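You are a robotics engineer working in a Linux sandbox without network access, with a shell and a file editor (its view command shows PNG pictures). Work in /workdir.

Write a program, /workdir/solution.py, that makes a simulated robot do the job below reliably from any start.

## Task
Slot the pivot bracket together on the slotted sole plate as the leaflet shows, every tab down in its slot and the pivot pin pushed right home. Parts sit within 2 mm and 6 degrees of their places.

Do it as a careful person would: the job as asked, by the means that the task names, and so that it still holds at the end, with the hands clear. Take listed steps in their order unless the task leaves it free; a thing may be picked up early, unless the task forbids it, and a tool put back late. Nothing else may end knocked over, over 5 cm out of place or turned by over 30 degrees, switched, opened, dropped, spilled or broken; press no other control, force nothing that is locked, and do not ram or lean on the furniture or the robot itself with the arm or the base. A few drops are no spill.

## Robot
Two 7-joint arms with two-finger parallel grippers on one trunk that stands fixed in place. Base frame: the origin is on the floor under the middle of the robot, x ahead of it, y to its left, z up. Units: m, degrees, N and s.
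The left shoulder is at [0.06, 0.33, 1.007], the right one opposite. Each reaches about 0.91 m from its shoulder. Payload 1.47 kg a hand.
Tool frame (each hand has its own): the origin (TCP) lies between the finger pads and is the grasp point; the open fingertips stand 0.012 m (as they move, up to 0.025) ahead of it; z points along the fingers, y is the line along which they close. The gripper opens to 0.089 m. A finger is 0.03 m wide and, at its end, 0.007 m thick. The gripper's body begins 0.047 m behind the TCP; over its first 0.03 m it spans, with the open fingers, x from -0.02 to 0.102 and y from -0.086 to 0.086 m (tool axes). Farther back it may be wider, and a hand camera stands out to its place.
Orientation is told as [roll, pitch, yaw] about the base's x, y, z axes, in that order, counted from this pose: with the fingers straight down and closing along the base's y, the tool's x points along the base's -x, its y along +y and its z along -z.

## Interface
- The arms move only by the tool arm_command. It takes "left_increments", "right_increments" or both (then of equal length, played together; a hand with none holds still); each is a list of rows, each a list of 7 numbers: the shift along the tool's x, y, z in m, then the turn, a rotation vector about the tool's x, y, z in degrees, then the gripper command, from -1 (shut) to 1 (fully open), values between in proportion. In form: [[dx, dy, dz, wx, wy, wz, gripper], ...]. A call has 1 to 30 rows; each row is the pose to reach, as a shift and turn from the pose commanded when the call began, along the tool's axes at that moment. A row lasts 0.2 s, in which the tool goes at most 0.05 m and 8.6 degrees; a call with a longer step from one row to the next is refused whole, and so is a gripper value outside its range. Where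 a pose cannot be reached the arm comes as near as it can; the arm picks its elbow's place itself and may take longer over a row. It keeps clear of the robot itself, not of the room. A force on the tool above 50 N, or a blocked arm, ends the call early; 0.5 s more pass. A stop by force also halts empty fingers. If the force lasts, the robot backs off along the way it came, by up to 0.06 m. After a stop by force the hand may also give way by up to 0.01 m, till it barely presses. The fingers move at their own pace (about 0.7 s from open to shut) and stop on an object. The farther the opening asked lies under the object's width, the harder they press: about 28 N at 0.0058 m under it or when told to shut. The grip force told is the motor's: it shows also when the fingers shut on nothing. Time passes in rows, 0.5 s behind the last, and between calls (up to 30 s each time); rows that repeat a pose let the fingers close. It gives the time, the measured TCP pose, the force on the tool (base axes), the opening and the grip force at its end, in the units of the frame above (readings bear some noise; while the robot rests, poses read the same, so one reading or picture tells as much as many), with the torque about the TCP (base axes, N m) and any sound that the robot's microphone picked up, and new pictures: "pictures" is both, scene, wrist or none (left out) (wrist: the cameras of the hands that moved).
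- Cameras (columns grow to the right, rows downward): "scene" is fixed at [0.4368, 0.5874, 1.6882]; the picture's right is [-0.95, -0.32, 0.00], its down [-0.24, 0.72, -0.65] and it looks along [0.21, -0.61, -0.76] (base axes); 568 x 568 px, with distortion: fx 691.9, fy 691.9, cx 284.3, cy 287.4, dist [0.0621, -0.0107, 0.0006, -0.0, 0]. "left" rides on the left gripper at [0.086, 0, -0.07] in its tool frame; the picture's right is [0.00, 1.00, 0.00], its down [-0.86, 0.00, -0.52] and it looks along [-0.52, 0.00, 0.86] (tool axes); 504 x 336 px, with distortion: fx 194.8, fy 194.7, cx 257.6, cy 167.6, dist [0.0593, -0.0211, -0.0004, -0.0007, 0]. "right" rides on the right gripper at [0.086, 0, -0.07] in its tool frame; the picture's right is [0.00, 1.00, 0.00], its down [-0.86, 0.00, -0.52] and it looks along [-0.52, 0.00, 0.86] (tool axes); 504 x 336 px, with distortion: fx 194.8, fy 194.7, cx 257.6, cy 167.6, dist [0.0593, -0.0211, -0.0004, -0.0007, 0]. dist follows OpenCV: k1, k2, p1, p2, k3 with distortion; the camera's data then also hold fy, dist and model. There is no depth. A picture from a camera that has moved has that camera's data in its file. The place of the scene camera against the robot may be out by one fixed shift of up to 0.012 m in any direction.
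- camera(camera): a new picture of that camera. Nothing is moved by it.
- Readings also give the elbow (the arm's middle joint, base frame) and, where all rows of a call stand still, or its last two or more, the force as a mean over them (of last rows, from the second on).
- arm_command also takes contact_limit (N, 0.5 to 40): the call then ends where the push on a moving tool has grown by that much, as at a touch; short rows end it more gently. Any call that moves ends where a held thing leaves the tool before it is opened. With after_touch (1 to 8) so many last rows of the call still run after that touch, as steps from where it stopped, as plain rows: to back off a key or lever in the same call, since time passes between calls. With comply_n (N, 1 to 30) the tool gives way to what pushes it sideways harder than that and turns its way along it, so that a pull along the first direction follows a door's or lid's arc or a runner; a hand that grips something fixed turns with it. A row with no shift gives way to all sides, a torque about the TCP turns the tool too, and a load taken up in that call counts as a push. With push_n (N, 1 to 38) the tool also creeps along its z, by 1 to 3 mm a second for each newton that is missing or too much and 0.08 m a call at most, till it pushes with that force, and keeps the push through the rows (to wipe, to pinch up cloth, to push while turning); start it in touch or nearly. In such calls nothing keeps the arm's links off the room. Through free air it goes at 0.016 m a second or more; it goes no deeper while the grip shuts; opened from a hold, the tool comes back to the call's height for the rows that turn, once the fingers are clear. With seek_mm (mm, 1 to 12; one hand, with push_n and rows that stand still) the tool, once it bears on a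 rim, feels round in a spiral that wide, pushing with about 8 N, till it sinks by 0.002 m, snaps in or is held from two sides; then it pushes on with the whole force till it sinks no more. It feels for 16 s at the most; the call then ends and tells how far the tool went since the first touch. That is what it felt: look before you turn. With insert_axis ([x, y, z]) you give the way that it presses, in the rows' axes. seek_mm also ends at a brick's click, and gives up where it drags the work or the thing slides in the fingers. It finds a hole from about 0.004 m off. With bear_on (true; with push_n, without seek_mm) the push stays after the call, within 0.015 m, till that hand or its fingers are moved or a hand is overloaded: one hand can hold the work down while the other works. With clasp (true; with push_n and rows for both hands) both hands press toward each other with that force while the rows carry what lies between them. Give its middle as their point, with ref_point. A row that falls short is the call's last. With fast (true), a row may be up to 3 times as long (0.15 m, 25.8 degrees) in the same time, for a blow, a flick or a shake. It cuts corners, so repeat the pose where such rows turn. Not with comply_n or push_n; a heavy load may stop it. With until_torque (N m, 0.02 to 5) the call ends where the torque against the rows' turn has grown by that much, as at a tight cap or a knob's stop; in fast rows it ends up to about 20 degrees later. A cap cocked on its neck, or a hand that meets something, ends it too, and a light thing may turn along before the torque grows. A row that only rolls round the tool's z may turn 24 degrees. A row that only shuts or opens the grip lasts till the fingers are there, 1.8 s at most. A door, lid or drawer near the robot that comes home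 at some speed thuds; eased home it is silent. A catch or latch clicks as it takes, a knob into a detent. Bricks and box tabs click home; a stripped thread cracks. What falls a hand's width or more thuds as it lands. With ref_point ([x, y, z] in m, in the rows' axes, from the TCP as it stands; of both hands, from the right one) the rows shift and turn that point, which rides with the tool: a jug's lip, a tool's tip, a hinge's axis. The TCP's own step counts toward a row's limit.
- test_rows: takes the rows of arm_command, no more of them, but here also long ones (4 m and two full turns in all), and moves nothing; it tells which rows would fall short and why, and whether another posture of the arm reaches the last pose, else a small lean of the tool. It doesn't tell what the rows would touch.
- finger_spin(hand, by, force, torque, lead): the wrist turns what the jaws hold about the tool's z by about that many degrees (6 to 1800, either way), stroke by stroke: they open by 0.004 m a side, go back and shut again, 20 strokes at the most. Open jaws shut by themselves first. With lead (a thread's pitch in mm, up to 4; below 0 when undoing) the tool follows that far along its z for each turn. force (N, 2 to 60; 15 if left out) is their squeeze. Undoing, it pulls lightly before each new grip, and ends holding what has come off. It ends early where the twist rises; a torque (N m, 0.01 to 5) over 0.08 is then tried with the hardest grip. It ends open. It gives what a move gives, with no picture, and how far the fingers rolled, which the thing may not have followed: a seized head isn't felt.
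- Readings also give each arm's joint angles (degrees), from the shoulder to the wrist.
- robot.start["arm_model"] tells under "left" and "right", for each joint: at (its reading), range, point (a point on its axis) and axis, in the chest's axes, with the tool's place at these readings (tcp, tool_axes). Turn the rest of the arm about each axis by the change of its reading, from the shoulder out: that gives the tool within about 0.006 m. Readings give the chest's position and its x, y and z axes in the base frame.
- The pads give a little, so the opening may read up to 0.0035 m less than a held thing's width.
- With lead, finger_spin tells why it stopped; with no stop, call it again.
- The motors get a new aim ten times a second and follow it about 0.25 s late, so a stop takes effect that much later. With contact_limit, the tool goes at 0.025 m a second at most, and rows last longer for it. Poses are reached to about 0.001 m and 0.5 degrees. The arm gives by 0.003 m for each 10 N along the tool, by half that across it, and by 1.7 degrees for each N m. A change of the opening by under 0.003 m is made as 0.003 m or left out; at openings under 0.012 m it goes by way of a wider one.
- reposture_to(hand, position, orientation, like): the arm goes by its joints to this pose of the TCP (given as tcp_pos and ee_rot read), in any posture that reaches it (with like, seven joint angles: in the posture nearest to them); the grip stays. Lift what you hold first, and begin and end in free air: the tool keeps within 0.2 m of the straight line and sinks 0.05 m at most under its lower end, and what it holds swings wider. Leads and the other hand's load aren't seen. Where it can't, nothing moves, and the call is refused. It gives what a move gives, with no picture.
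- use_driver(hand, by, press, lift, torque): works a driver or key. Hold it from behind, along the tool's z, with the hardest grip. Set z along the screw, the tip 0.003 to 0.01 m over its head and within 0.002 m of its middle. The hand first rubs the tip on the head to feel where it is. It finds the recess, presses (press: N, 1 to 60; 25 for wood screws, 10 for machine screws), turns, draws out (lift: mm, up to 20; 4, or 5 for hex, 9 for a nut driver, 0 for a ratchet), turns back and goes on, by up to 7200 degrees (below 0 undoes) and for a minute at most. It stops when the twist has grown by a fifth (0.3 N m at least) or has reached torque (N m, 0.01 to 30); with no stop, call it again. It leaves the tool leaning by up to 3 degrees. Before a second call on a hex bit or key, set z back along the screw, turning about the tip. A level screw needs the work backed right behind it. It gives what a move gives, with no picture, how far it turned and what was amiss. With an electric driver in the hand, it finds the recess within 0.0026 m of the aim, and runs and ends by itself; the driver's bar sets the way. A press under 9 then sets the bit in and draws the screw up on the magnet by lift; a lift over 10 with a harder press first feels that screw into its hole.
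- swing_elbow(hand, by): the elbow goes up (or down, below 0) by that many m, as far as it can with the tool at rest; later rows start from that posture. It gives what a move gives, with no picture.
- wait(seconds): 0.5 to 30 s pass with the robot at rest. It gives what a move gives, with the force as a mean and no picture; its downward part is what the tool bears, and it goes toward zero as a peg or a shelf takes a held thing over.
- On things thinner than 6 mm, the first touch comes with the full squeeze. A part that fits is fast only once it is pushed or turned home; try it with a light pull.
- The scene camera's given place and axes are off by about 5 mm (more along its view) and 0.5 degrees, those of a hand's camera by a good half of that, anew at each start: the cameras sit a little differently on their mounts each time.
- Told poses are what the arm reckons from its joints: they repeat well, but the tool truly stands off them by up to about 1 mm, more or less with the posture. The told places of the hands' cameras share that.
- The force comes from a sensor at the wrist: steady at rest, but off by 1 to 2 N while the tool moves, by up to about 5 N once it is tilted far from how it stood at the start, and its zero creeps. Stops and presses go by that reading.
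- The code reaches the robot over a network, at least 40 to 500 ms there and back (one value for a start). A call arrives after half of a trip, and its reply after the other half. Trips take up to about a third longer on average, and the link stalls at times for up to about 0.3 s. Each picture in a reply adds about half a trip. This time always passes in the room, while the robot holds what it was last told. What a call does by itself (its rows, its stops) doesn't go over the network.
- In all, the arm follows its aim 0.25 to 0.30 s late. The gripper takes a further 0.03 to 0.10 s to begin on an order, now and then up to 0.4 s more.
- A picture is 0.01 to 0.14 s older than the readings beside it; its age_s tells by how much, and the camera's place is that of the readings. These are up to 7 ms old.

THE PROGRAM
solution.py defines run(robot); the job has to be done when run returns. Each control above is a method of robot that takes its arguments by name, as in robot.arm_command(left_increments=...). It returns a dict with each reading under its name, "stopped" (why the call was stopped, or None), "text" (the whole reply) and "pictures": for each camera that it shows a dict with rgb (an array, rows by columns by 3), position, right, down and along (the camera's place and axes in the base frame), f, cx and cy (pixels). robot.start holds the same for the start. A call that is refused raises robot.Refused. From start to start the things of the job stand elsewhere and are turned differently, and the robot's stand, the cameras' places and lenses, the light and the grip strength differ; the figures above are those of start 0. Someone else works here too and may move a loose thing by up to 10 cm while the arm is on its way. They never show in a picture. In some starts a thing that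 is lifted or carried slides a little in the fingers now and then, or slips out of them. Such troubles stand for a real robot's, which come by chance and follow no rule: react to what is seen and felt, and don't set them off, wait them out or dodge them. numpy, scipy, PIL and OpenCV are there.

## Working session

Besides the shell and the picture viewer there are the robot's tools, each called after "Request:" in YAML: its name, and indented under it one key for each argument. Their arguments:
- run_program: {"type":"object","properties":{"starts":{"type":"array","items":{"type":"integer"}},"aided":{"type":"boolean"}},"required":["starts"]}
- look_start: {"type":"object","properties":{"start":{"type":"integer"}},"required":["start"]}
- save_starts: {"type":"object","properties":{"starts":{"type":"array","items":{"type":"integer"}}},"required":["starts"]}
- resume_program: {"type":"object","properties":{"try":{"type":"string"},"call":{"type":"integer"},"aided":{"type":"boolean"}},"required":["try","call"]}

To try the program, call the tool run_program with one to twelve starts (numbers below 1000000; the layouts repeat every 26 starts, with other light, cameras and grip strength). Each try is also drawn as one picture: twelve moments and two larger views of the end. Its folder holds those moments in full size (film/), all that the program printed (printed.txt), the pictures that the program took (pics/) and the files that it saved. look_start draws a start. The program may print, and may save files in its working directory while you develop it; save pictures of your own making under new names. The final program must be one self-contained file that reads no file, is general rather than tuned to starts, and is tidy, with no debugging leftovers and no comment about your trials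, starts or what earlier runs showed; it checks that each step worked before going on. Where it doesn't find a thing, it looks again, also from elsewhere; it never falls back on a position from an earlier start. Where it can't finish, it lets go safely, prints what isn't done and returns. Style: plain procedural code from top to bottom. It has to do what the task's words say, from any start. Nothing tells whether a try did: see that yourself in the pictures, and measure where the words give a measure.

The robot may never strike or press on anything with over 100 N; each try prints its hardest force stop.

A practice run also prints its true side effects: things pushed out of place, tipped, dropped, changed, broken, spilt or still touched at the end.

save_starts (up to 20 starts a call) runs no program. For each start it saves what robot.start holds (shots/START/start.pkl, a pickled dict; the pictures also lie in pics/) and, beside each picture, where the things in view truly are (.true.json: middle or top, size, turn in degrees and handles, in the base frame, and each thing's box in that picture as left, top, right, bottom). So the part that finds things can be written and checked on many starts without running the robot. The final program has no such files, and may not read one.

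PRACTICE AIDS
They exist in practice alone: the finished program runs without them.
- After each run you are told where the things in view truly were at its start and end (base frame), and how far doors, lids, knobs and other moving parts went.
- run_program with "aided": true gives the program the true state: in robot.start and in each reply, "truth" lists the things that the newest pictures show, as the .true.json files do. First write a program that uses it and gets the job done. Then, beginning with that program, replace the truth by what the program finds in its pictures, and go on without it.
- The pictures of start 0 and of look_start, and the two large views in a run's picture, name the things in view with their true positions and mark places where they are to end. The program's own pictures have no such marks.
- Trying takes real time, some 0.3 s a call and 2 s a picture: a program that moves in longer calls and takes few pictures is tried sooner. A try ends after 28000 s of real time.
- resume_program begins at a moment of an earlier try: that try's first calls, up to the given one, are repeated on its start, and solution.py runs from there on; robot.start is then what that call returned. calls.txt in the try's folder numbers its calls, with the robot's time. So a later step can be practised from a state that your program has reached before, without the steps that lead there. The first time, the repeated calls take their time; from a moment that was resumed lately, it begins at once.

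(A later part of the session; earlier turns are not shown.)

```bash
cd /workdir; cat src/c_see.py
```

```text
# ---------------------------------------------------------------- cameras and edge fitting

def project(view, points):
    """Pixels of base-frame points, and whether they lie well inside the picture."""
    local = carry(inverse(view["pose"]), points)
    depth = np.maximum(local[..., 2], 1e-3)
    x, y = np.clip(local[..., 0] / depth, -2, 2), np.clip(local[..., 1] / depth, -2, 2)
    k1, k2, p1, p2, k3 = view["dist"]
    r2 = np.minimum(x * x + y * y, 3)
    gain = 1 + r2 * (k1 + r2 * (k2 + r2 * k3))
    u = view["f"][0] * (x * gain + 2 * p1 * x * y + p2 * (r2 + 2 * x * x)) + view["c"][0]
    v = view["f"][1] * (y * gain + p1 * (r2 + 2 * y * y) + 2 * p2 * x * y) + view["c"][1]
    rows, cols = view["rgb"].shape[:2]
    inside = (depth > 0.02) & (u > 3) & (u < cols - 4) & (v > 3) & (v < rows - 4)
    return np.stack([u, v], -1), inside


def make_view(picture):
    """A picture with its camera's data; the pose's axes are right, down and along."""
    u, _, vt = np.linalg.svd(np.array([picture["right"], picture["down"], picture["along"]], float).T)
    rgb = np.asarray(picture["rgb"], np.float32)
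    return dict(pose=frame(u @ vt, picture["position"]), rgb=rgb, tone=16 * np.sqrt(rgb + 12),
                f=(picture["f"], picture.get("fy", picture["f"])), c=(picture["cx"], picture["cy"]),
                dist=picture.get("dist", np.zeros(5)), free=np.ones(rgb.shape[:2], bool), hand=None)


def sample(image, pixels):
    grid = pixels.astype(np.float32).reshape(len(pixels), -1, 2)
    values = cv2.remap(image, grid[..., 0], grid[..., 1], cv2.INTER_CUBIC, borderMode=cv2.BORDER_REPLICATE)
    return values.reshape(pixels.shape[:-1] + image.shape[2:])


def hidden(eye, points, things):
    """Which points one of the things, each a (shape, pose), hides from the eye."""
    blocked = np.zeros(len(points), bool)
    for shape, pose in things:
        for body in shape:
            local = inverse(pose @ body["place"])
            start = carry(local, eye) / MM
            way = carry(local, points) / MM - start
            way[np.abs(way) < 1e-9] = 1e-9
            a, b = (body["low"] + 0.2 - start) / way, (body["high"] - 0.2 - start) / way
            enter = np.maximum(np.minimum(a, b).max(1), 0)
            leave = np.minimum(np.maximum(a, b).min(1), 1)
            hit = np.flatnonzero((leave > enter) & ~blocked)
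            along = enter[hit, None] + (leave - enter)[hit, None] * np.linspace(0, 1, 20)
            cells = np.round((start[:2] + along[..., None] * way[hit, None, :2] - body["corner"]) / CELL).astype(int)
            blocked[hit] = body["section"][cells[..., 1], cells[..., 0]].any(1)
    return blocked


def visible_edges(view, shape, pose, others=()):
    """Points on the edges that this view should show, and their directions (part's frame)."""
    eye = view["pose"][:3, 3]
    points, tangents = [b["points"] for b in shape], [b["tangents"] for b in shape]
    for body in shape:
        if body["round"]:
            local = carry(inverse(pose @ body["place"]), eye) / MM
            spread = np.arccos(min(1, body["round"] / np.hypot(*local[:2])))
            levels = np.arange(body["low"][2] + 1.5, body["high"][2] - 1, 2)
            for angle in np.arctan2(local[1], local[0]) + np.array([spread, -spread]):
                rim = body["round"] * np.array([np.cos(angle), np.sin(angle)])
                points.append(carry(body["place"], np.array([[*rim, level] for level in levels]) * MM))
                tangents.append(np.tile(body["place"][:3, 2], (len(levels), 1)))
    points, tangents = np.vstack(points), np.vstack(tangents)
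    world = carry(pose, points)
    pixels, keep = project(view, world)
    at = np.round(pixels[keep]).astype(int)
    keep[keep] = view["free"][at[:, 1], at[:, 0]]
    keep[keep] = ~hidden(eye, world[keep], [(shape, pose), *others])
    return points[keep], tangents[keep]


def edge_normals(view, world, ways):
    pixels = project(view, world)[0]
    along = unit(project(view, world + ways * 1e-4)[0] - pixels)
    return pixels, along, along[:, ::-1] * [1, -1]


def find_edges(view, pose, points, tangents, reach):
    """Looks up to `reach` pixels across each edge: the pixel found, the edge's normal, a weight."""
    pixels, along, across = edge_normals(view, carry(pose, points), tangents @ pose[:3, :3].T)
    steps = np.arange(-np.ceil(reach) - 1, np.ceil(reach) + 1.1, 0.5)
    grid = (pixels[:, None, None] + steps[:, None, None] * across[:, None, None]
            + np.array([-1, 0, 1])[:, None] * along[:, None, None])
    profile = sample(view["tone"], grid).mean(2)
    slope = np.linalg.norm(profile[:, 2:] - profile[:, :-2], axis=2)
    left, mid, right = slope[:, :-2], slope[:, 1:-1], slope[:, 2:]
    merit = ((mid >= left) & (mid > right)) * mid ** 0.7 * np.exp(-(steps[2:-2] / reach) ** 2)
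    best, row = merit.argmax(1), np.arange(len(points))
    left, mid, right = left[row, best], mid[row, best], right[row, best]
    offset = steps[2:-2][best] + np.clip(0.25 * (right - left) / np.maximum(2 * mid - left - right, 1e-6), -0.25, 0.25)
    weight = (merit[row, best] > 0) * np.clip((mid - 3) / 9, 0, 1)
    return pixels + offset[:, None] * across, across, weight


def fit(shape, pose, views, slack, reaches=(6, 4, 2.5, 1.5, 1.2), others=(), prior=None):
    """Moves a shape onto its edges in the views.

    slack: how far it may stray from the prior along (mm) and about (degrees) its own axes.
    Gives the pose, the share of its visible edges that were found there (match), their
    number (count) and the information matrix.
    """
    prior = pose if prior is None else prior
    stiffness = 1 / (np.maximum(slack, 1e-4) * [MM, MM, MM, DEG, DEG, DEG]) ** 2
    for reach in reaches:
        seen = []
        for view in views:
            points, tangents = visible_edges(view, shape, pose, others)
            if len(points):
                seen.append((view, points, *find_edges(view, pose, points, tangents, reach)))
        if not seen:
            return dict(pose=pose, match=0, count=0, information=np.diag(stiffness))
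        for _ in range(4):
            normal, pull = np.diag(stiffness), -stiffness * untwist(inverse(prior) @ pose)
            agree = []
            for view, points, found, across, weight in seen:
                world = carry(pose, points)
                pixels = project(view, world)[0]
                miss = ((found - pixels) * across).sum(1)
                gain = np.stack([((project(view, world + 1e-5 * axis)[0] - pixels) * across).sum(1) / 1e-5
                                 for axis in pose[:3, :3].T], 1)
                rows = np.hstack([gain, np.cross(points, gain)])
                trust = weight / (1 + (miss / (0.35 * reach)) ** 2) ** 2 / (0.4 * reach) ** 2
                normal += rows.T @ (rows * trust[:, None])
                pull += rows.T @ (miss * trust)
                agree.append(weight * np.exp(-miss ** 2))
            pose = pose @ twist(np.linalg.solve(normal, pull))
    agree = np.concatenate(agree)
    return dict(pose=pose, match=agree.mean(), count=len(agree), information=normal)


def edge_field(views, xs, ys, height):
    """Edge directions on a level plane as doubled-angle vectors, averaged over the views."""
    grid = np.stack([*np.meshgrid(xs, ys), np.full((len(ys), len(xs)), height)], -1)
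    total, seen = np.zeros((len(ys), len(xs), 2), np.float32), np.zeros((len(ys), len(xs)), np.float32)
    for view in views:
        pixels, inside = project(view, grid)
        pixels = pixels.astype(np.float32)
        inside &= cv2.remap(view["free"].astype(np.uint8), pixels, None, cv2.INTER_NEAREST) > 0
        flat = cv2.remap(view["tone"], cv2.resize(pixels, None, fx=2, fy=2), None, cv2.INTER_LINEAR)
        flat = cv2.GaussianBlur(flat, (0, 0), 0.7)
        gx, gy = cv2.Sobel(flat, cv2.CV_32F, 1, 0) / 8, cv2.Sobel(flat, cv2.CV_32F, 0, 1) / 8
        field = np.dstack([(gx * gx - gy * gy).sum(2), 2 * (gx * gy).sum(2)])
        field /= (gx * gx + gy * gy).sum(2)[..., None] + 25
        total += cv2.resize(field, inside.shape[::-1], interpolation=cv2.INTER_AREA) * inside[..., None]
        seen += inside
    return total / np.maximum(seen, 1)[..., None]


def search(shape, views, height, region, yaws, count=4):
    """The likeliest level poses of a shape, by its edges as seen from above, best first."""
    cell = 0.002
    points, tangents = np.vstack([b["points"] for b in shape]), np.vstack([b["tangents"] for b in shape])
    keep = (np.abs(tangents[:, 2]) < 0.01) & ~hidden(np.array([0, 0, 50.0]), points, [(shape, np.eye(4))])
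    points, tangents = points[keep], tangents[keep]
    half = int(np.hypot(points[:, 0], points[:, 1]).max() / cell) + 2
    xs, ys = (np.arange(low - half * cell, high + half * cell, cell) for low, high in region)
    levels = np.round(points[:, 2] / MM)
    fields = {level: edge_field(views, xs, ys, height + level * MM)
              for level in set(levels) if (levels == level).mean() > 0.1}
    best = np.full((len(ys) - 2 * half, len(xs) - 2 * half), -np.inf)
    best_yaw = np.zeros_like(best)
    for yaw in yaws:
        cells = np.round(carry(turn(Z, yaw), points)[:, :2] / cell).astype(int) + half
        doubled = 2 * (np.arctan2(tangents[:, 1], tangents[:, 0]) + (yaw + 90) * DEG)
        score = 0
        for level, field in fields.items():
            stencil, on = np.zeros((2 * half + 1, 2 * half + 1, 2), np.float32), levels == level
            stencil[cells[on, 1], cells[on, 0]] = np.c_[np.cos(doubled[on]), np.sin(doubled[on])]
            score = score + cv2.matchTemplate(field, stencil, cv2.TM_CCORR) / np.square(stencil).sum()
        best_yaw[score > best] = yaw
        best = np.maximum(best, score)
    poses = []
    for _ in range(count):
        row, col = np.unravel_index(best.argmax(), best.shape)
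        poses.append(flat_pose(xs[col + half], ys[row + half], height, best_yaw[row, col]))
        best[max(0, row - 4):row + 5, max(0, col - 4):col + 5] = -np.inf
    return poses


def brass(view):
    """Pixels that are far yellower than the bench."""
    rgb = cv2.GaussianBlur(view["rgb"], (0, 0), 0.7)
    ratio = (rgb[..., 2] + 8) / (rgb[..., 1] + 8)
    bright = rgb[..., 0] > 60
    return (ratio < 0.5 * np.median(ratio[bright & view["free"]])) & bright & (rgb[..., 1] > 0.45 * rgb[..., 0]) & view["free"]


def on_level(view, pixels, height):
    """Where the sight lines of these pixels meet a level plane."""
    (fx, fy), (cx, cy) = view["f"], view["c"]
    lens = np.array([[fx, 0, cx], [0, fy, cy], [0, 0, 1]])
    flat = cv2.undistortPoints(np.reshape(pixels, (-1, 1, 2)).astype(float), lens, np.array(view["dist"], float))
    ways = np.c_[flat[:, 0], np.ones(len(flat))] @ view["pose"][:3, :3].T
    eye = view["pose"][:3, 3]
    return eye + ways * ((height - eye[2]) / np.minimum(ways[:, 2], -1e-3))[:, None]


def finger_tip(width):
    """How far the fingertips stand ahead of the TCP at this opening."""
    return np.interp(width, [0, 0.012, 0.03, 0.05, 0.07, 0.089], [0.0246, 0.0253, 0.0251, 0.0229, 0.0187, 0.0123])


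def gripper_lumps(width):
    """The hand as convex lumps, each given by its corners in the tool frame."""
    gap, tip = width / 2 / MM, finger_tip(width) / MM
    elbow_y, elbow_z = np.interp(gap, [0, 6, 18, 45], [54, 60, 70, 88]), np.interp(gap, [0, 18, 45], [-39, -50, -72])
    lumps = []
    for side in (1, -1):
        for half, outline in ((15, [(gap, tip), (gap + 7, tip), (gap + 7, tip - 42), (gap, tip - 42)]),
                              (9, [(gap, tip - 8), (gap + 14, tip - 8), (gap + 14, tip - 42), (gap, tip - 42)]),
                              (15, [(gap + 1, tip - 40), (gap + 16, tip - 42), (elbow_y, elbow_z + 4),
                                    (elbow_y - 4, elbow_z - 14), (50, -85), (min(gap + 1, 18), -50)])):
            lumps.append([(x, side * y, z) for x in (half, -half) for y, z in outline])
    lumps.append([(a * x, b * y, z) for a, b in FOUR for x, y, z in ((22, 50, -47), (36, 50, -160))])
    lumps.append(list(itertools.product((-59, -30), (-25, 25), (-126, -85))))
    lumps.append([(x, y, z) for y in (-14, 14) for x, z in ((78, -77), (101, -66), (114, -89), (91, -103))])
    lumps.append([(x, y, z) for y in (-5, 5) for x, z in ((34, -133), (34, -122), (85, -91), (90, -100))])
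    lumps.append([(44 * np.cos(a), 44 * np.sin(a), z) for a in np.arange(8) * np.pi / 4 for z in (-160, -290)])
    return [np.array(lump, float) * MM for lump in lumps]


def mask_own_hand(view, tool, width):
    """Marks the pixels that the fingers and the palm cover in their own camera."""
    covered = np.zeros(view["free"].shape, np.uint8)
    for lump in gripper_lumps(width)[:7]:
        hull = cv2.convexHull(np.round(project(view, carry(tool, lump))[0]).astype(np.int32))
        cv2.fillConvexPoly(covered, hull, 1)
    view["free"] = cv2.dilate(covered, np.ones((7, 7), np.uint8)) == 0
```

```bash
cd /workdir; cat src/d_move.py src/e_find.py
```

```text
# ---------------------------------------------------------------- the robot

HANDS = ("left", "right")
DOWN = frame(np.diag([1.0, -1, -1]))
FULL_OPENING = 0.089
LONGEST_REACH = 0.642
MOUNT = frame(np.array([Y, -unit([0.8556, 0, 0.5176]), unit([-0.5176, 0, 0.8556])]).T, (0.086, 0, -0.07))
state = {}


def begin(robot):
    state.clear()
    state.update(robot=robot, reading=robot.start, things=[], held={}, arm={}, bench=0.74, side_fence=-0.45,
                 mount={hand: MOUNT for hand in HANDS}, opening={hand: FULL_OPENING for hand in HANDS})
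    for hand in HANDS:
        model = robot.start["arm_model"][hand]
        joints = np.array(model["point"]) + robot.start["chest position"]
        to_tcp = np.array(model["tcp"]) - model["point"][4]
        length = to_tcp @ unit(model["axis"][6])
        state["arm"][hand] = dict(shoulder=joints[0], tool_length=abs(length),
                                  wrist_offset=np.sqrt(to_tcp @ to_tcp - length ** 2))


def tool_pose(hand):
    told = Rotation.from_euler("xyz", state["reading"][hand + "_ee_rot"], degrees=True).as_matrix()
    return frame(told @ np.diag([-1.0, 1, -1]), state["reading"][hand + "_tcp_pos"])


def finger_gap(hand):
    return state["reading"][hand + "_gripper_width"]


def stretch(hand, pose):
    """Distance from the shoulder to the wrist that this tool pose needs."""
    arm = state["arm"][hand]
    way = pose[:3, 3] - arm["tool_length"] * pose[:3, 2] - arm["shoulder"]
    along = way @ pose[:3, 2]
    return np.hypot(along, np.sqrt(way @ way - along ** 2) - arm["wrist_offset"])


def bearing(hand, point):
    way = np.asarray(point) - state["arm"][hand]["shoulder"]
    return np.arctan2(way[1], way[0]) / DEG


def lean_and_spin(hand, pose):
    """The tool's lean from straight down (rotation vector) and its roll from camera-outward (degrees)."""
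    axis = np.cross(-Z, pose[:3, 2])
    lean = unit(axis) * np.arccos(np.clip(-pose[2, 2], -1, 1))
    yaw = heading(twist(np.r_[0, 0, 0, -lean]) @ pose)
    return lean, (yaw - bearing(hand, pose[:3, 3]) + 180) % 360 - 180


def tool_at(hand, point, spin=0, lean=(0, 0, 0)):
    return twist(np.r_[point, lean]) @ turn(Z, bearing(hand, point) + spin) @ DOWN


def outward(hand, point, out, aside=0):
    """The lean that points the fingers away from the shoulder and to its left, by so many degrees."""
    return carry(turn(Z, bearing(hand, point)), [aside * DEG, -out * DEG, 0])


def within_reach(hand, pose):
    """The pose, leant outward about the TCP as far as the arm needs to get there."""
    for out in range(50):
        leant = twist(np.r_[pose[:3, 3], outward(hand, pose[:3, 3], out)]) @ frame(pose[:3, :3])
        if stretch(hand, leant) <= LONGEST_REACH:
            break
    return leant


def send(paths, **options):
    """One call: takes each hand through its poses. Returns why it stopped early, or None."""
    for hand, poses in paths.items():
        origin = inverse(tool_pose(hand))
        grip = float(np.clip(2 * state["opening"][hand] / FULL_OPENING - 1, -1, 1))
        options[hand + "_increments"] = [[*(untwist(origin @ pose) / [1, 1, 1, DEG, DEG, DEG]).tolist(), grip]
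                                         for pose in poses]
    state["reading"] = state["robot"].arm_command(**options)
    return state["reading"]["stopped"]


def follow(hand, corners, step=0.035, **options):
    """Goes through the poses in straight lines. Returns why it stopped early, or None."""
    poses, last = [], tool_pose(hand)
    for corner in corners:
        distance, angle = apart(last, corner)
        count = int(max(distance / step, angle / 7)) + 1
        poses += [between(last, corner, (k + 1) / count) for k in range(count)]
        last = corner
    for first in range(0, len(poses), 30):
        distance, angle = apart(tool_pose(hand), poses[first])
        stopped = "fell behind" if distance > 0.049 or angle > 8.5 else send({hand: poses[first:first + 30]}, **options)
        if stopped:
            return stopped
    return None


def set_fingers(openings):
    state["opening"].update(openings)
    return send({hand: [tool_pose(hand)] * 2 for hand in openings})


def rest():
    state["reading"] = state["robot"].wait(seconds=0.5)


def look(hand):
    """A picture of the hand's camera, placed by the tool's pose and the camera's mount."""
    view = make_view(state["robot"].camera(camera=hand)["pictures"][hand])
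    tool = tool_pose(hand)
    view.update(hand=hand, tool=tool, pose=tool @ state["mount"][hand])
    mask_own_hand(view, tool, finger_gap(hand))
    return view


# ---------------------------------------------------------------- keeping clear

def hand_points(width):
    """Points all over the hand's surface, in the tool frame."""
    key = "hand %d" % round(width / MM)
    if key not in state:
        points = []
        for lump in gripper_lumps(width):
            for a, b, c in lump[ConvexHull(lump).simplices]:
                count = int(max(np.linalg.norm([b - a, c - a, c - b], axis=1)) / 0.004) + 1
                u, v = np.array([(i, j) for i in range(count + 1) for j in range(count + 1 - i)]).T / count
                points.append(a + u[:, None] * (b - a) + v[:, None] * (c - a))
        points = np.vstack(points)
        spacing = np.where(points[:, 2:] > -0.02, 0.003, np.where(points[:, 2:] > -0.13, 0.006, 0.02))
        state[key] = points[np.unique(np.c_[np.round(points / spacing), spacing], axis=0, return_index=True)[1]]
    return state[key]


def others_than(*left_out):
    """(shape, pose) of the things that stand on the bench."""
    left_out += tuple(part for part, _ in state["held"].values())
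    return [(SHAPES[thing["name"]], thing["pose"]) for thing in state["things"]
            if not any(thing is other for other in left_out)]


def clearance(points, things, far=0.03, floor=True):
    """The least distance from the points to the things and the bench, up to `far`."""
    least = min(far, points[:, 2].min() - state["bench"]) if floor else far
    points = points[points[:, 2] < state["bench"] + 0.12 + far]
    for shape, pose in things:
        near = points[np.abs(points[:, :2] - pose[:2, 3]).max(1) < 0.135 + far]
        for body in shape if len(near) else ():
            local = carry(inverse(pose @ body["place"]), near) / MM
            boxed = np.clip(local, body["low"], body["high"])
            cells = np.round((boxed[:, :2] - body["corner"]) / CELL).astype(int)
            distance = np.hypot(np.linalg.norm(local - boxed, axis=1), body["distance"][cells[:, 1], cells[:, 0]])
            least = min(least, distance.min() * MM)
    return least


def fence_room(points, farthest):
    """Room to the wall beside the kit and to the leaflet, which leans back behind the farthest thing."""
    foot = max(0.82, farthest + 0.025)
    ahead = foot + 0.55 * (points[:, 2] - state["bench"]) - points[:, 0]
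    return min(ahead.min(), points[:, 1].min() - state["side_fence"])


def moving_points(hand):
    points = hand_points(max(finger_gap(hand), state["opening"][hand]))
    if hand in state["held"]:
        part, in_hand = state["held"][hand]
        points = np.vstack([points] + [carry(in_hand, body["points"]) for body in SHAPES[part["name"]]])
    return points


def swing(hand, start, goal, height):
    """Poses from above the start to above the goal, no lower than the height, never past the wrist's stop."""
    (lean_a, spin_a), (lean_b, spin_b) = lean_and_spin(hand, start), lean_and_spin(hand, goal)
    a, b = (np.r_[pose[:2, 3], max(pose[2, 3], height)] for pose in (start, goal))
    degrees = np.hypot(abs(spin_b - spin_a) + abs(bearing(hand, a) - bearing(hand, b)), np.linalg.norm(lean_b - lean_a) / DEG)
    count = int(max(np.linalg.norm(b - a) / 0.03, degrees / 6.5)) + 1
    return [within_reach(hand, tool_at(hand, a + (b - a) * share, spin_a + (spin_b - spin_a) * share,
                                       lean_a + (lean_b - lean_a) * share)) for share in np.linspace(0, 1, count + 1)]


def move(hand, corners, step=0.035):
    stopped = follow(hand, corners, step)
    if stopped:
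        raise RuntimeError("a move was cut short (%s)" % stopped.split(";")[0])


def travel(hand, goal):
    """Up, across at the lowest height that clears everything, and down to the goal."""
    start, things, points = tool_pose(hand), others_than(), moving_points(hand)
    for height in min(start[2, 3], goal[2, 3]) + np.arange(0, 0.25, 0.015):
        across = swing(hand, start, goal, height)
        if all(clearance(carry(pose, points), things) > 0.014 for pose in across):
            break
    move(hand, across + [goal], 0.018 if hand in state["held"] else 0.035)
    if apart(tool_pose(hand), goal)[0] > 0.002:
        move(hand, [goal])


def home_pose(hand):
    return tool_at(hand, (0.44, 0.36 if hand == "left" else -0.3, state["bench"] + 0.25))


def unwind(hand):
    """Brings the arm into its plain posture: elbow up, camera outward."""
    pose = home_pose(hand)
    angles = Rotation.from_matrix(pose[:3, :3] @ np.diag([-1.0, 1, -1])).as_euler("xyz", degrees=True)
    state["reading"] = state["robot"].reposture_to(hand=hand, position=pose[:3, 3].tolist(), orientation=angles.tolist(),
                                                   like=[0, -15, 0, 125, 0, 70, 0])


def park(hand):
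    if apart(tool_pose(hand), home_pose(hand))[0] > 0.02:
        travel(hand, home_pose(hand))


def make_way(hand):
    """Parks the other hand."""
    park(HANDS[hand == "left"])


# ---------------------------------------------------------------- finding the kit

BENCH_AREA = ((0.5, 0.92), (-0.58, 0.42))
LEVEL = (4, 4, 1, 0, 0, 3)
ANY_WAY = (6, 6, 6, 1.5, 1.5, 3)


def things_named(name):
    return [thing for thing in state["things"] if thing["name"] == name]


def add_thing(name, pose):
    state["things"].append(dict(name=name, pose=pose, seat=None))
    return state["things"][-1]


def put_sole(pose):
    """Notes where the sole plate is, and with it the parts that are seated on it."""
    for thing in state["things"]:
        if thing["name"] == "sole":
            thing["pose"] = pose
        elif thing["seat"] is not None:
            thing["pose"] = pose @ thing["seat"]


def sole_pose():
    return things_named("sole")[0]["pose"]


def gaze(hand, point, distance, spin=0, out=0, aside=0):
    """A tool pose from which the camera sees the point clear of the fingers."""
    sight = MOUNT[:3, 3] + distance * unit([-0.33, 0, 0.94])
    for more in range(0, 50, 2):
        pose = tool_at(hand, point, spin, outward(hand, point, out + more, aside)) @ shift(-sight)
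        if stretch(hand, pose) < LONGEST_REACH - 0.01:
            break
    return pose


def overview(hand, spots, distance=0.27, spin=0, out=15):
    """Pictures of these spots on the bench, taken from well above the kit."""
    make_way(hand)
    views = []
    for x, y in spots:
        pose = gaze(hand, (x, y, state["bench"]), distance, spin, out)
        travel(hand, raised(pose, max(0, state["bench"] + 0.16 - pose[2, 3])))
        views.append(look(hand))
    return views


def best_fit(shape, poses, views, slack=LEVEL, others=()):
    fits = [fit(shape, pose, views, slack, (4, 2.5, 1.5), others) for pose in poses]
    return max(fits, key=lambda found: found["match"] * min(1, found["count"] / 60))


def calibrate(views, sole):
    """Finds how the hand cameras sit on their mounts, and the sole plate's pose, from views of that plate."""
    sightings = []
    for view in views:
        found = fit(SHAPES["sole"], sole, [view], (8, 8, 8, 1, 1, 2), (9, 6, 4, 2.5, 1.5, 1.2))
        if found["match"] > 0.5 and found["count"] > 200:
            spread = 3 * np.linalg.inv(found["information"]) + np.diag([0.35 * MM] * 3 + [0.06 * DEG] * 3) ** 2
            sightings.append((view, inverse(view["pose"]) @ found["pose"], np.linalg.cholesky(np.linalg.inv(spread)).T))
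    if any(sum(view["hand"] == hand for view, _, _ in sightings) < 4 for hand in HANDS):
        return None

    def unpack(x):
        mounts = {"left": MOUNT @ twist(x[:6]), "right": MOUNT @ twist(x[6:12])}
        return mounts, flat_pose(*(sole[:3, 3] + x[12:15]), heading(sole) + x[15] / DEG)

    def misfit(x):
        mounts, plate = unpack(x)
        rows = [weight @ untwist(inverse(plate) @ view["tool"] @ mounts[view["hand"]] @ seen)
                for view, seen, weight in sightings]
        return np.concatenate(rows + [x[:12] / np.tile([3 * MM] * 3 + [0.4 * DEG] * 3, 2)])

    state["mount"], plate = unpack(least_squares(misfit, np.zeros(16), loss="soft_l1", f_scale=2, x_scale=1e-3).x)
    for view in views:
        view["pose"] = view["tool"] @ state["mount"][view["hand"]]
    return plate


def find_level(name, views, region=BENCH_AREA):
    """Finds a rack with its parts, the deck, the pin or the sole plate; None if it is not to be seen."""
    shape = SHAPES[name] + [body for part, place in RACKED.get(name, ()) for body in moved(SHAPES[part], place)]
    yaws = range(0, 360 if name in ("pin", "rib rack") else 180, 2)
    others = others_than(*things_named(name))
    poses = search(PIN_PLAN if name == "pin" else SHAPES[name], views, state["bench"] + STANDS[name], region,
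                   range(0, 180, 2) if name == "rib rack" else yaws, 8 if name == "pin" else 4)
    if name in ("pin", "rib rack"):
        middle = shift(-0.022 if name == "pin" else 0, 0, 0)
        poses += [pose @ middle @ turn(Z, 180) @ inverse(middle) for pose in poses]
    poses = [pose for pose in poses if all(np.linalg.norm(pose[:2, 3] - other[:2, 3]) > 0.04 for _, other in others)]
    found = best_fit(shape, poses, views, others=others) if poses else None
    return found["pose"] if found and found["match"] > 0.4 else None


def brass_share(view, pose, others):
    """How much of a boss at this pose the view shows as brass; None where it shows too little of it."""
    if "brass" not in view:
        view["brass"] = cv2.dilate(brass(view).astype(np.uint8), np.ones((3, 3), np.uint8))
    points = carry(pose, [(x * MM, y * MM, z * MM) for x, y in arc(0, 0, 10) for z in (3, 8, 13)])
    pixels, shown = project(view, points)
    at = np.clip(np.round(pixels).astype(int), 0, np.array(view["free"].shape[::-1]) - 1)
    shown &= view["free"][at[:, 1], at[:, 0]] & ~hidden(view["pose"][:3, 3], points, others)
    return view["brass"][at[shown, 1], at[shown, 0]].mean() if shown.mean() > 0.5 else None


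def find_bosses(views, others):
    """Poses of the bosses that stand on the bench, surest first."""
    level = state["bench"] + STANDS["boss"]
    spots = []
    for view in views:
        blobs = cv2.morphologyEx(brass(view).astype(np.uint8), cv2.MORPH_CLOSE, np.ones((5, 5), np.uint8))
        _, _, stats, middles = cv2.connectedComponentsWithStats(blobs)
        for spot, area in zip(on_level(view, middles, level + 0.008)[1:], stats[1:, cv2.CC_STAT_AREA]):
            size = np.sqrt(area) * np.linalg.norm(spot - view["pose"][:3, 3]) / view["f"][0]
            if 0.008 < size < 0.06 and all(low - 0.02 < v < high for v, (low, high) in zip(spot, BENCH_AREA)):
                spots.append(spot)
    found = []
    for spot in spots:
        if any(np.linalg.norm(spot[:2] - pose[:2, 3]) < 0.012 and merit > 0.35 for merit, pose in found):
            continue
        starts = [flat_pose(spot[0] + dx, spot[1] + dy, level, 0) for dx, dy in ((0, 0), (4e-3, 0), (-4e-3, 0), (0, 4e-3), (0, -4e-3))]
        near = sorted((view for view in views if brass_share(view, starts[0], others) is not None),
                      key=lambda view: np.linalg.norm(view["pose"][:3, 3] - spot))[:5]
        if near:
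            best = best_fit(SHAPES["boss"], starts, near, (6, 6, 0.5, 0, 0, 0), others)
            shares = [brass_share(view, best["pose"], others) or 0 for view in near]
            found.append((best["match"] * min(1, 1.5 * np.median(shares)), best["pose"]))
    poses = []
    for merit, pose in sorted(found, key=lambda entry: -entry[0]):
        if merit > 0.25 and all(apart(pose, other)[0] > 0.02 for other in poses):
            poses.append(pose)
    return poses


def survey():
    """Looks the bench over, calibrates the hand cameras on the sole plate and notes where everything is."""
    for hand in HANDS:
        unwind(hand)
    views = overview("left", [(0.6, 0.3), (0.8, 0.28), (0.8, 0.08), (0.6, 0.05)])
    views += overview("right", [(0.6, -0.32), (0.8, -0.33), (0.8, -0.13), (0.62, -0.1)])
    sole = find_level("sole", views[6:]) 
    if sole is None:
        raise RuntimeError("the sole plate is not to be seen")
    for hand in HANDS[::-1]:
        make_way(hand)
        for spin, out, aside in ((-85, 10, -15), (-30, 35, 15), (30, 0, -20), (85, 10, 15)):
            pose = gaze(hand, sole[:3, 3], 0.22, spin, out, aside)
            travel(hand, raised(pose, max(0, state["bench"] + 0.16 - pose[2, 3])))
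            views.append(look(hand))
    sole = calibrate(views, sole)
    if sole is None:
        raise RuntimeError("the cameras could not be set up on the sole plate")
    state["bench"] = sole[2, 3] - STANDS["sole"]
    add_thing("sole", sole)
    for name in ("rib rack", "deck", "cheek rack", "pin"):
        pose = find_level(name, views)
        if pose is None:
            raise RuntimeError("the %s is not to be seen" % name)
        add_thing(name, pose)
        for part, place in RACKED.get(name, ()):
            add_thing(part, pose @ place)
    add_thing("pin cradle", pose)
    for pose in find_bosses(views, others_than())[:4]:
        add_thing("boss", pose)
    state["side_fence"] = min(thing["pose"][1, 3] - (0.19 if thing["name"] == "deck" else 0.07) for thing in state["things"])



def review():
    """Looks the bench over again and notes where the sole plate and the loose bosses are now."""
    views = overview("left", [(0.6, 0.3), (0.8, 0.28), (0.8, 0.08), (0.6, 0.05)])
    views += overview("right", [(0.6, -0.32), (0.8, -0.33), (0.8, -0.13), (0.62, -0.1)])
    sole = things_named("sole")[0]
    found = fit(SHAPES["sole"], sole["pose"], views, (10, 10, 0.3, 0, 0, 5), (9, 6, 4, 2.5, 1.5), others_than(sole))
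    print("   review sole", found["match"], found["count"])
    put_sole(found["pose"] if found["match"] > 0.4 else find_level("sole", views))
    state["things"] = [thing for thing in state["things"] if thing["name"] != "boss" or thing["seat"] is not None]
    for pose in find_bosses(views, others_than()):
        if all(apart(pose, boss["pose"])[0] > 0.02 for boss in things_named("boss")) and len(things_named("boss")) < 4:
            add_thing("boss", pose)
```

```bash
cd /workdir; cat src/f_plan.py src/g_handle.py
```

```text
# ---------------------------------------------------------------- choosing a hold

# Opening of the fingers round each part, and how far it is lifted out of its rack or held over its seat.
GAPS = {"boss": 0.036, "long rib": 0.016, "cross rib": 0.016, "deck": 0.074, "cheek": 0.016, "pin": 0.036}
LIFTS = {"boss": 0.012, "long rib": 0.02, "cross rib": 0.02, "deck": 0.012, "cheek": 0.028, "pin": 0.02}
STANDOFFS = {"boss": 0.011, "long rib": 0.011, "cross rib": 0.047, "deck": 0.011, "cheek": 0.057, "pin": 0.074}


def holds(name):
    """Tool poses in the part's frame, each with its cost; the tool leans in the plane of its pads."""
    most = {"boss": 50, "long rib": 30, "cross rib": 10, "deck": 15, "cheek": 35, "pin": 15}[name]
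    for tilt in range(0, most + 1, 5):
        sin, tan = np.sin(tilt * DEG), np.tan(tilt * DEG)
        x, z, along = {"boss": (0, 2.5 + (15 - tilt / 5) * sin, tilt / 5),
                       "long rib": (12 * tan, 14 + 15 * sin, 0),
                       "cross rib": (10 * tan, 19 + 15 * sin, 0),
                       "deck": (0, -7 - 15 * sin, 0),
                       "cheek": (14 * tan, 14 + 15 * sin, 0),
                       "pin": (18.5, -8, 0)}[name]
        yield (at_mm(x, 0, z, 180 * (name == "pin")) @ DOWN @ turn(Y, tilt)
               @ shift(along * MM, 0, -finger_tip(THICKNESS[name]))), (tilt / 25) ** 2


def twins(name, pose):
    """The poses in which the part is just the same."""
    return [pose @ turn(Z, yaw) for yaw in range(0, 360, {"boss": 15, "pin": 360}.get(name, 180))]


def before_seat(name, goal, distance):
    """The part's pose so far short of its goal: the pin goes in along its axis, all else from above."""
    return goal @ shift(distance * (X if name == "pin" else Z))


def arm_cost(hand, tools):
    spin = abs(lean_and_spin(hand, tools[0])[1])
    spare = LONGEST_REACH - max(stretch(hand, tool) for tool in tools)
    if spin > 150 or spare < 0:
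        return np.inf
    return (spin / 130) ** 4 + (spin / 200) ** 2 + 2 * max(0, 1 - spare / 0.04) ** 2


def room_cost(tool, gap, things):
    points = carry(tool, hand_points(gap))
    farthest = max(thing["pose"][0, 3] for thing in state["things"])
    room = min(fence_room(points, farthest), *(clearance(points + up * Z, things) for up in (0, 0.015, 0.03, 0.05)))
    return np.inf if room < 0.0012 else 2 * max(0, 1 - room / 0.006) ** 2


def cheapest(hand, name, poses, hold, way_out, things):
    """Of these poses of a part, the one in which the hand holds it most easily: (cost, index)."""
    costs = [arm_cost(hand, [pose @ hold, way_out(pose) @ hold]) for pose in poses]
    best = (np.inf, 0)
    for k in np.argsort(costs):
        if costs[k] < best[0]:
            best = min(best, (costs[k] + room_cost(poses[k] @ hold, GAPS[name], things), k))
    return best


def free_seats(name):
    taken = [part["seat"] for part in things_named(name) if part["seat"] is not None]
    return [seat for seat in SEATS[name] if all(apart(seat, other)[0] > 0.01 for other in taken)]


def best_goal(hand, part, hold, goals):
    """The easiest of these goals for a part held this way: (cost, its pose there)."""
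    name = part["name"]
    goals = [twin for goal in goals for twin in twins(name, goal)]
    cost, k = cheapest(hand, name, goals, hold, lambda pose: before_seat(name, pose, STANDOFFS[name]), others_than(part))
    return cost, goals[k]


def ways_to(part, goals):
    """For each goal, the easiest way to bring the part there, or None."""
    name, best = part["name"], [None] * len(goals)
    poses = twins(name, part["pose"])
    for (hold, cost), hand in itertools.product(holds(name), HANDS):
        bounds = np.array([way["cost"] if way else np.inf for way in best])
        if cost < max(bounds):
            more, k = cheapest(hand, name, poses, hold, lambda pose: raised(pose, LIFTS[name]), others_than(part))
            for n in np.flatnonzero(cost + more < bounds):
                last, goal = best_goal(hand, part, hold, [goals[n]])
                if cost + more + last < bounds[n]:
                    best[n] = dict(cost=cost + more + last, part=part, hand=hand, hold=hold, pose=poses[k], goal=goal)
    return best


def easiest(ways):
    return min(filter(None, ways), key=lambda way: way["cost"], default=None)


def next_way(name):
    """Which part of this kind goes where next. The seats are shared out so that no part is left with too hard a one."""
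    goals = [sole_pose() @ seat for seat in free_seats(name)]
    ways = [ways_to(part, goals) for part in things_named(name) if part["seat"] is None]
    costs = np.array([[way["cost"] ** 2 if way else 1e4 for way in row] for row in ways]).reshape(len(ways), len(goals))
    return easiest(ways[row][col] for row, col in zip(*linear_sum_assignment(costs)))


# ---------------------------------------------------------------- picking up and putting in

def force_on(hand):
    return np.array(state["reading"].get(hand + "_mean force", state["reading"][hand + "_force"]))


def six(a, b):
    return np.round(untwist(inverse(a) @ b) / [MM, MM, MM, DEG, DEG, DEG], 2)


def refit_sole(view):
    sole = things_named("sole")[0]
    others = others_than(sole) + [(SHAPES[part["name"]], tool_pose(hand) @ in_hand)
                                  for hand, (part, in_hand) in state["held"].items()]
    found = fit(SHAPES["sole"], sole["pose"], [view], (6, 6, 1.5, 0.1, 0.1, 3), (5, 3, 2, 1.5, 1.2), others)
    print("   sole fit", round(found["match"], 2), found["count"], six(sole["pose"], found["pose"]))
    if found["match"] < 0.4:
        raise RuntimeError("the sole plate is not where it was")
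    return found["pose"]


def squared(in_hand):
    """A part's pose in the tool frame once the pads have centred and squared it."""
    x, y = unit(in_hand[:3, 0] * [1, 0, 1]), np.sign(in_hand[1, 1]) * Y
    return frame(np.array([x, y, np.cross(x, y)]).T, in_hand[:3, 3] * [1, 0, 1])


def pick(way):
    part, hand, hold = way["part"], way["hand"], way["hold"]
    name = part["name"]
    part["pose"] = way["pose"]
    make_way(hand)
    state["opening"][hand] = FULL_OPENING
    travel(hand, within_reach(hand, raised(part["pose"] @ hold, 0.05)))
    found = fit(SHAPES[name], part["pose"], [look(hand)], (3, 3, 0.7, 0, 0, 0 if name == "boss" else 2), (4, 2.5, 1.5, 1.2), others_than(part))
    print("   part fit", name, round(found["match"], 2), found["count"], six(part["pose"], found["pose"]))
    if found["match"] < 0.45:
        raise RuntimeError("the %s is not where it was" % name)
    part["pose"] = found["pose"]
    grasp = part["pose"] @ hold
    state["opening"][hand] = GAPS[name]
    move(hand, [raised(grasp, 0.035)] * 2)
    if follow(hand, [grasp], contact_limit=6):
        raise RuntimeError("the fingers met something on their way to the " + name)
    set_fingers({hand: 0})
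    if abs(finger_gap(hand) - THICKNESS[name]) > 0.002:
        raise RuntimeError("the fingers missed the " + name)
    state["held"][hand] = (part, squared(inverse(tool_pose(hand)) @ part["pose"]))
    move(hand, [raised(tool_pose(hand), LIFTS[name])], step=0.008)


def let_go(hand, pose):
    part, _ = state["held"].pop(hand)
    part["pose"] = pose
    set_fingers({hand: GAPS[part["name"]]})
    move(hand, [within_reach(hand, raised(tool_pose(hand), 0.045))], step=0.015)


def set_aside(boss, route):
    """Stands a boss where the plate will not sweep."""
    level, others = boss["pose"][2, 3], others_than(boss)
    spots = [np.array([x, y, level]) for x in np.arange(0.54, 0.8, 0.02) for y in sole_pose()[1, 3] + np.arange(-0.24, 0.25, 0.02)]
    spots = [spot for spot in spots if not any(in_the_way(route, spot + 0.012 * way) for way in (X, -X, Y, -Y))
             and clearance(spot + np.outer([0, 0.015], Z), others, 0.04, floor=False) > 0.035]
    spots.sort(key=lambda spot: np.linalg.norm(spot - boss["pose"][:3, 3]))
    way = easiest(ways_to(boss, [shift(spot) for spot in spots[:4]]))
    if way is None:
        raise RuntimeError("a boss lies in the sole plate's way")
    print("== aside", way["hand"], np.round(way["pose"][:3, 3], 3), np.round(way["goal"][:3, 3], 3))
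    pick(way)
    hand = way["hand"]
    down = way["goal"] @ inverse(state["held"][hand][1])
    travel(hand, raised(down, 0.012))
    follow(hand, [raised(down, -0.003)], contact_limit=3)
    let_go(hand, way["goal"])


def place(hand, goal):
    part, in_hand = state["held"][hand]
    name = part["name"]
    seat = inverse(sole_pose()) @ goal
    travel(hand, before_seat(name, goal, STANDOFFS[name]) @ inverse(in_hand))
    view = look(hand)
    held = fit(SHAPES[name], tool_pose(hand) @ in_hand, [view], (3, 1, 3, 0.2, 3, 0.3), (6, 4, 2.5, 1.5, 1.2))
    print("   held fit", name, round(held["match"], 2), held["count"], six(tool_pose(hand) @ in_hand, held["pose"]))
    seen = inverse(tool_pose(hand)) @ held["pose"]
    in_hand = shift(0, seen[1, 3] - in_hand[1, 3], 0) @ in_hand
    sole = refit_sole(view)
    put_sole(flat_pose(*sole[:3, 3], heading(sole)))
    goal = sole_pose() @ seat
    home = goal @ inverse(in_hand)
    way_in = -goal[:3, 0] if name == "pin" else -Z
    move(hand, [shift(-way_in * (STANDOFFS[name] - 0.002)) @ home])
    left = lambda: (home[:3, 3] - tool_pose(hand)[:3, 3]) @ way_in
    follow(hand, [shift(way_in * 0.004) @ home], step=0.005, contact_limit=3)
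    for attempt in range(5):
        print("   left %.2f" % (left() / MM), six(goal, tool_pose(hand) @ in_hand))
        if left() < 0.0015:
            break
        axis = tool_pose(hand)[:3, :3].T @ way_in
        send({hand: [tool_pose(hand)]}, push_n=8, seek_mm=2, insert_axis=axis.tolist())
    else:
        raise RuntimeError("the %s would not go in" % name)
    part["seat"] = seat
    let_go(hand, goal)
    found = fit(SHAPES[name], goal, [look(hand)], (0.5, 0.5, 4, 2, 2, 0.5), (5, 3, 2, 1.5, 1.2), others_than(part))
    print("   seat fit", name, round(found["match"], 2), found["count"], six(goal, found["pose"]))
```

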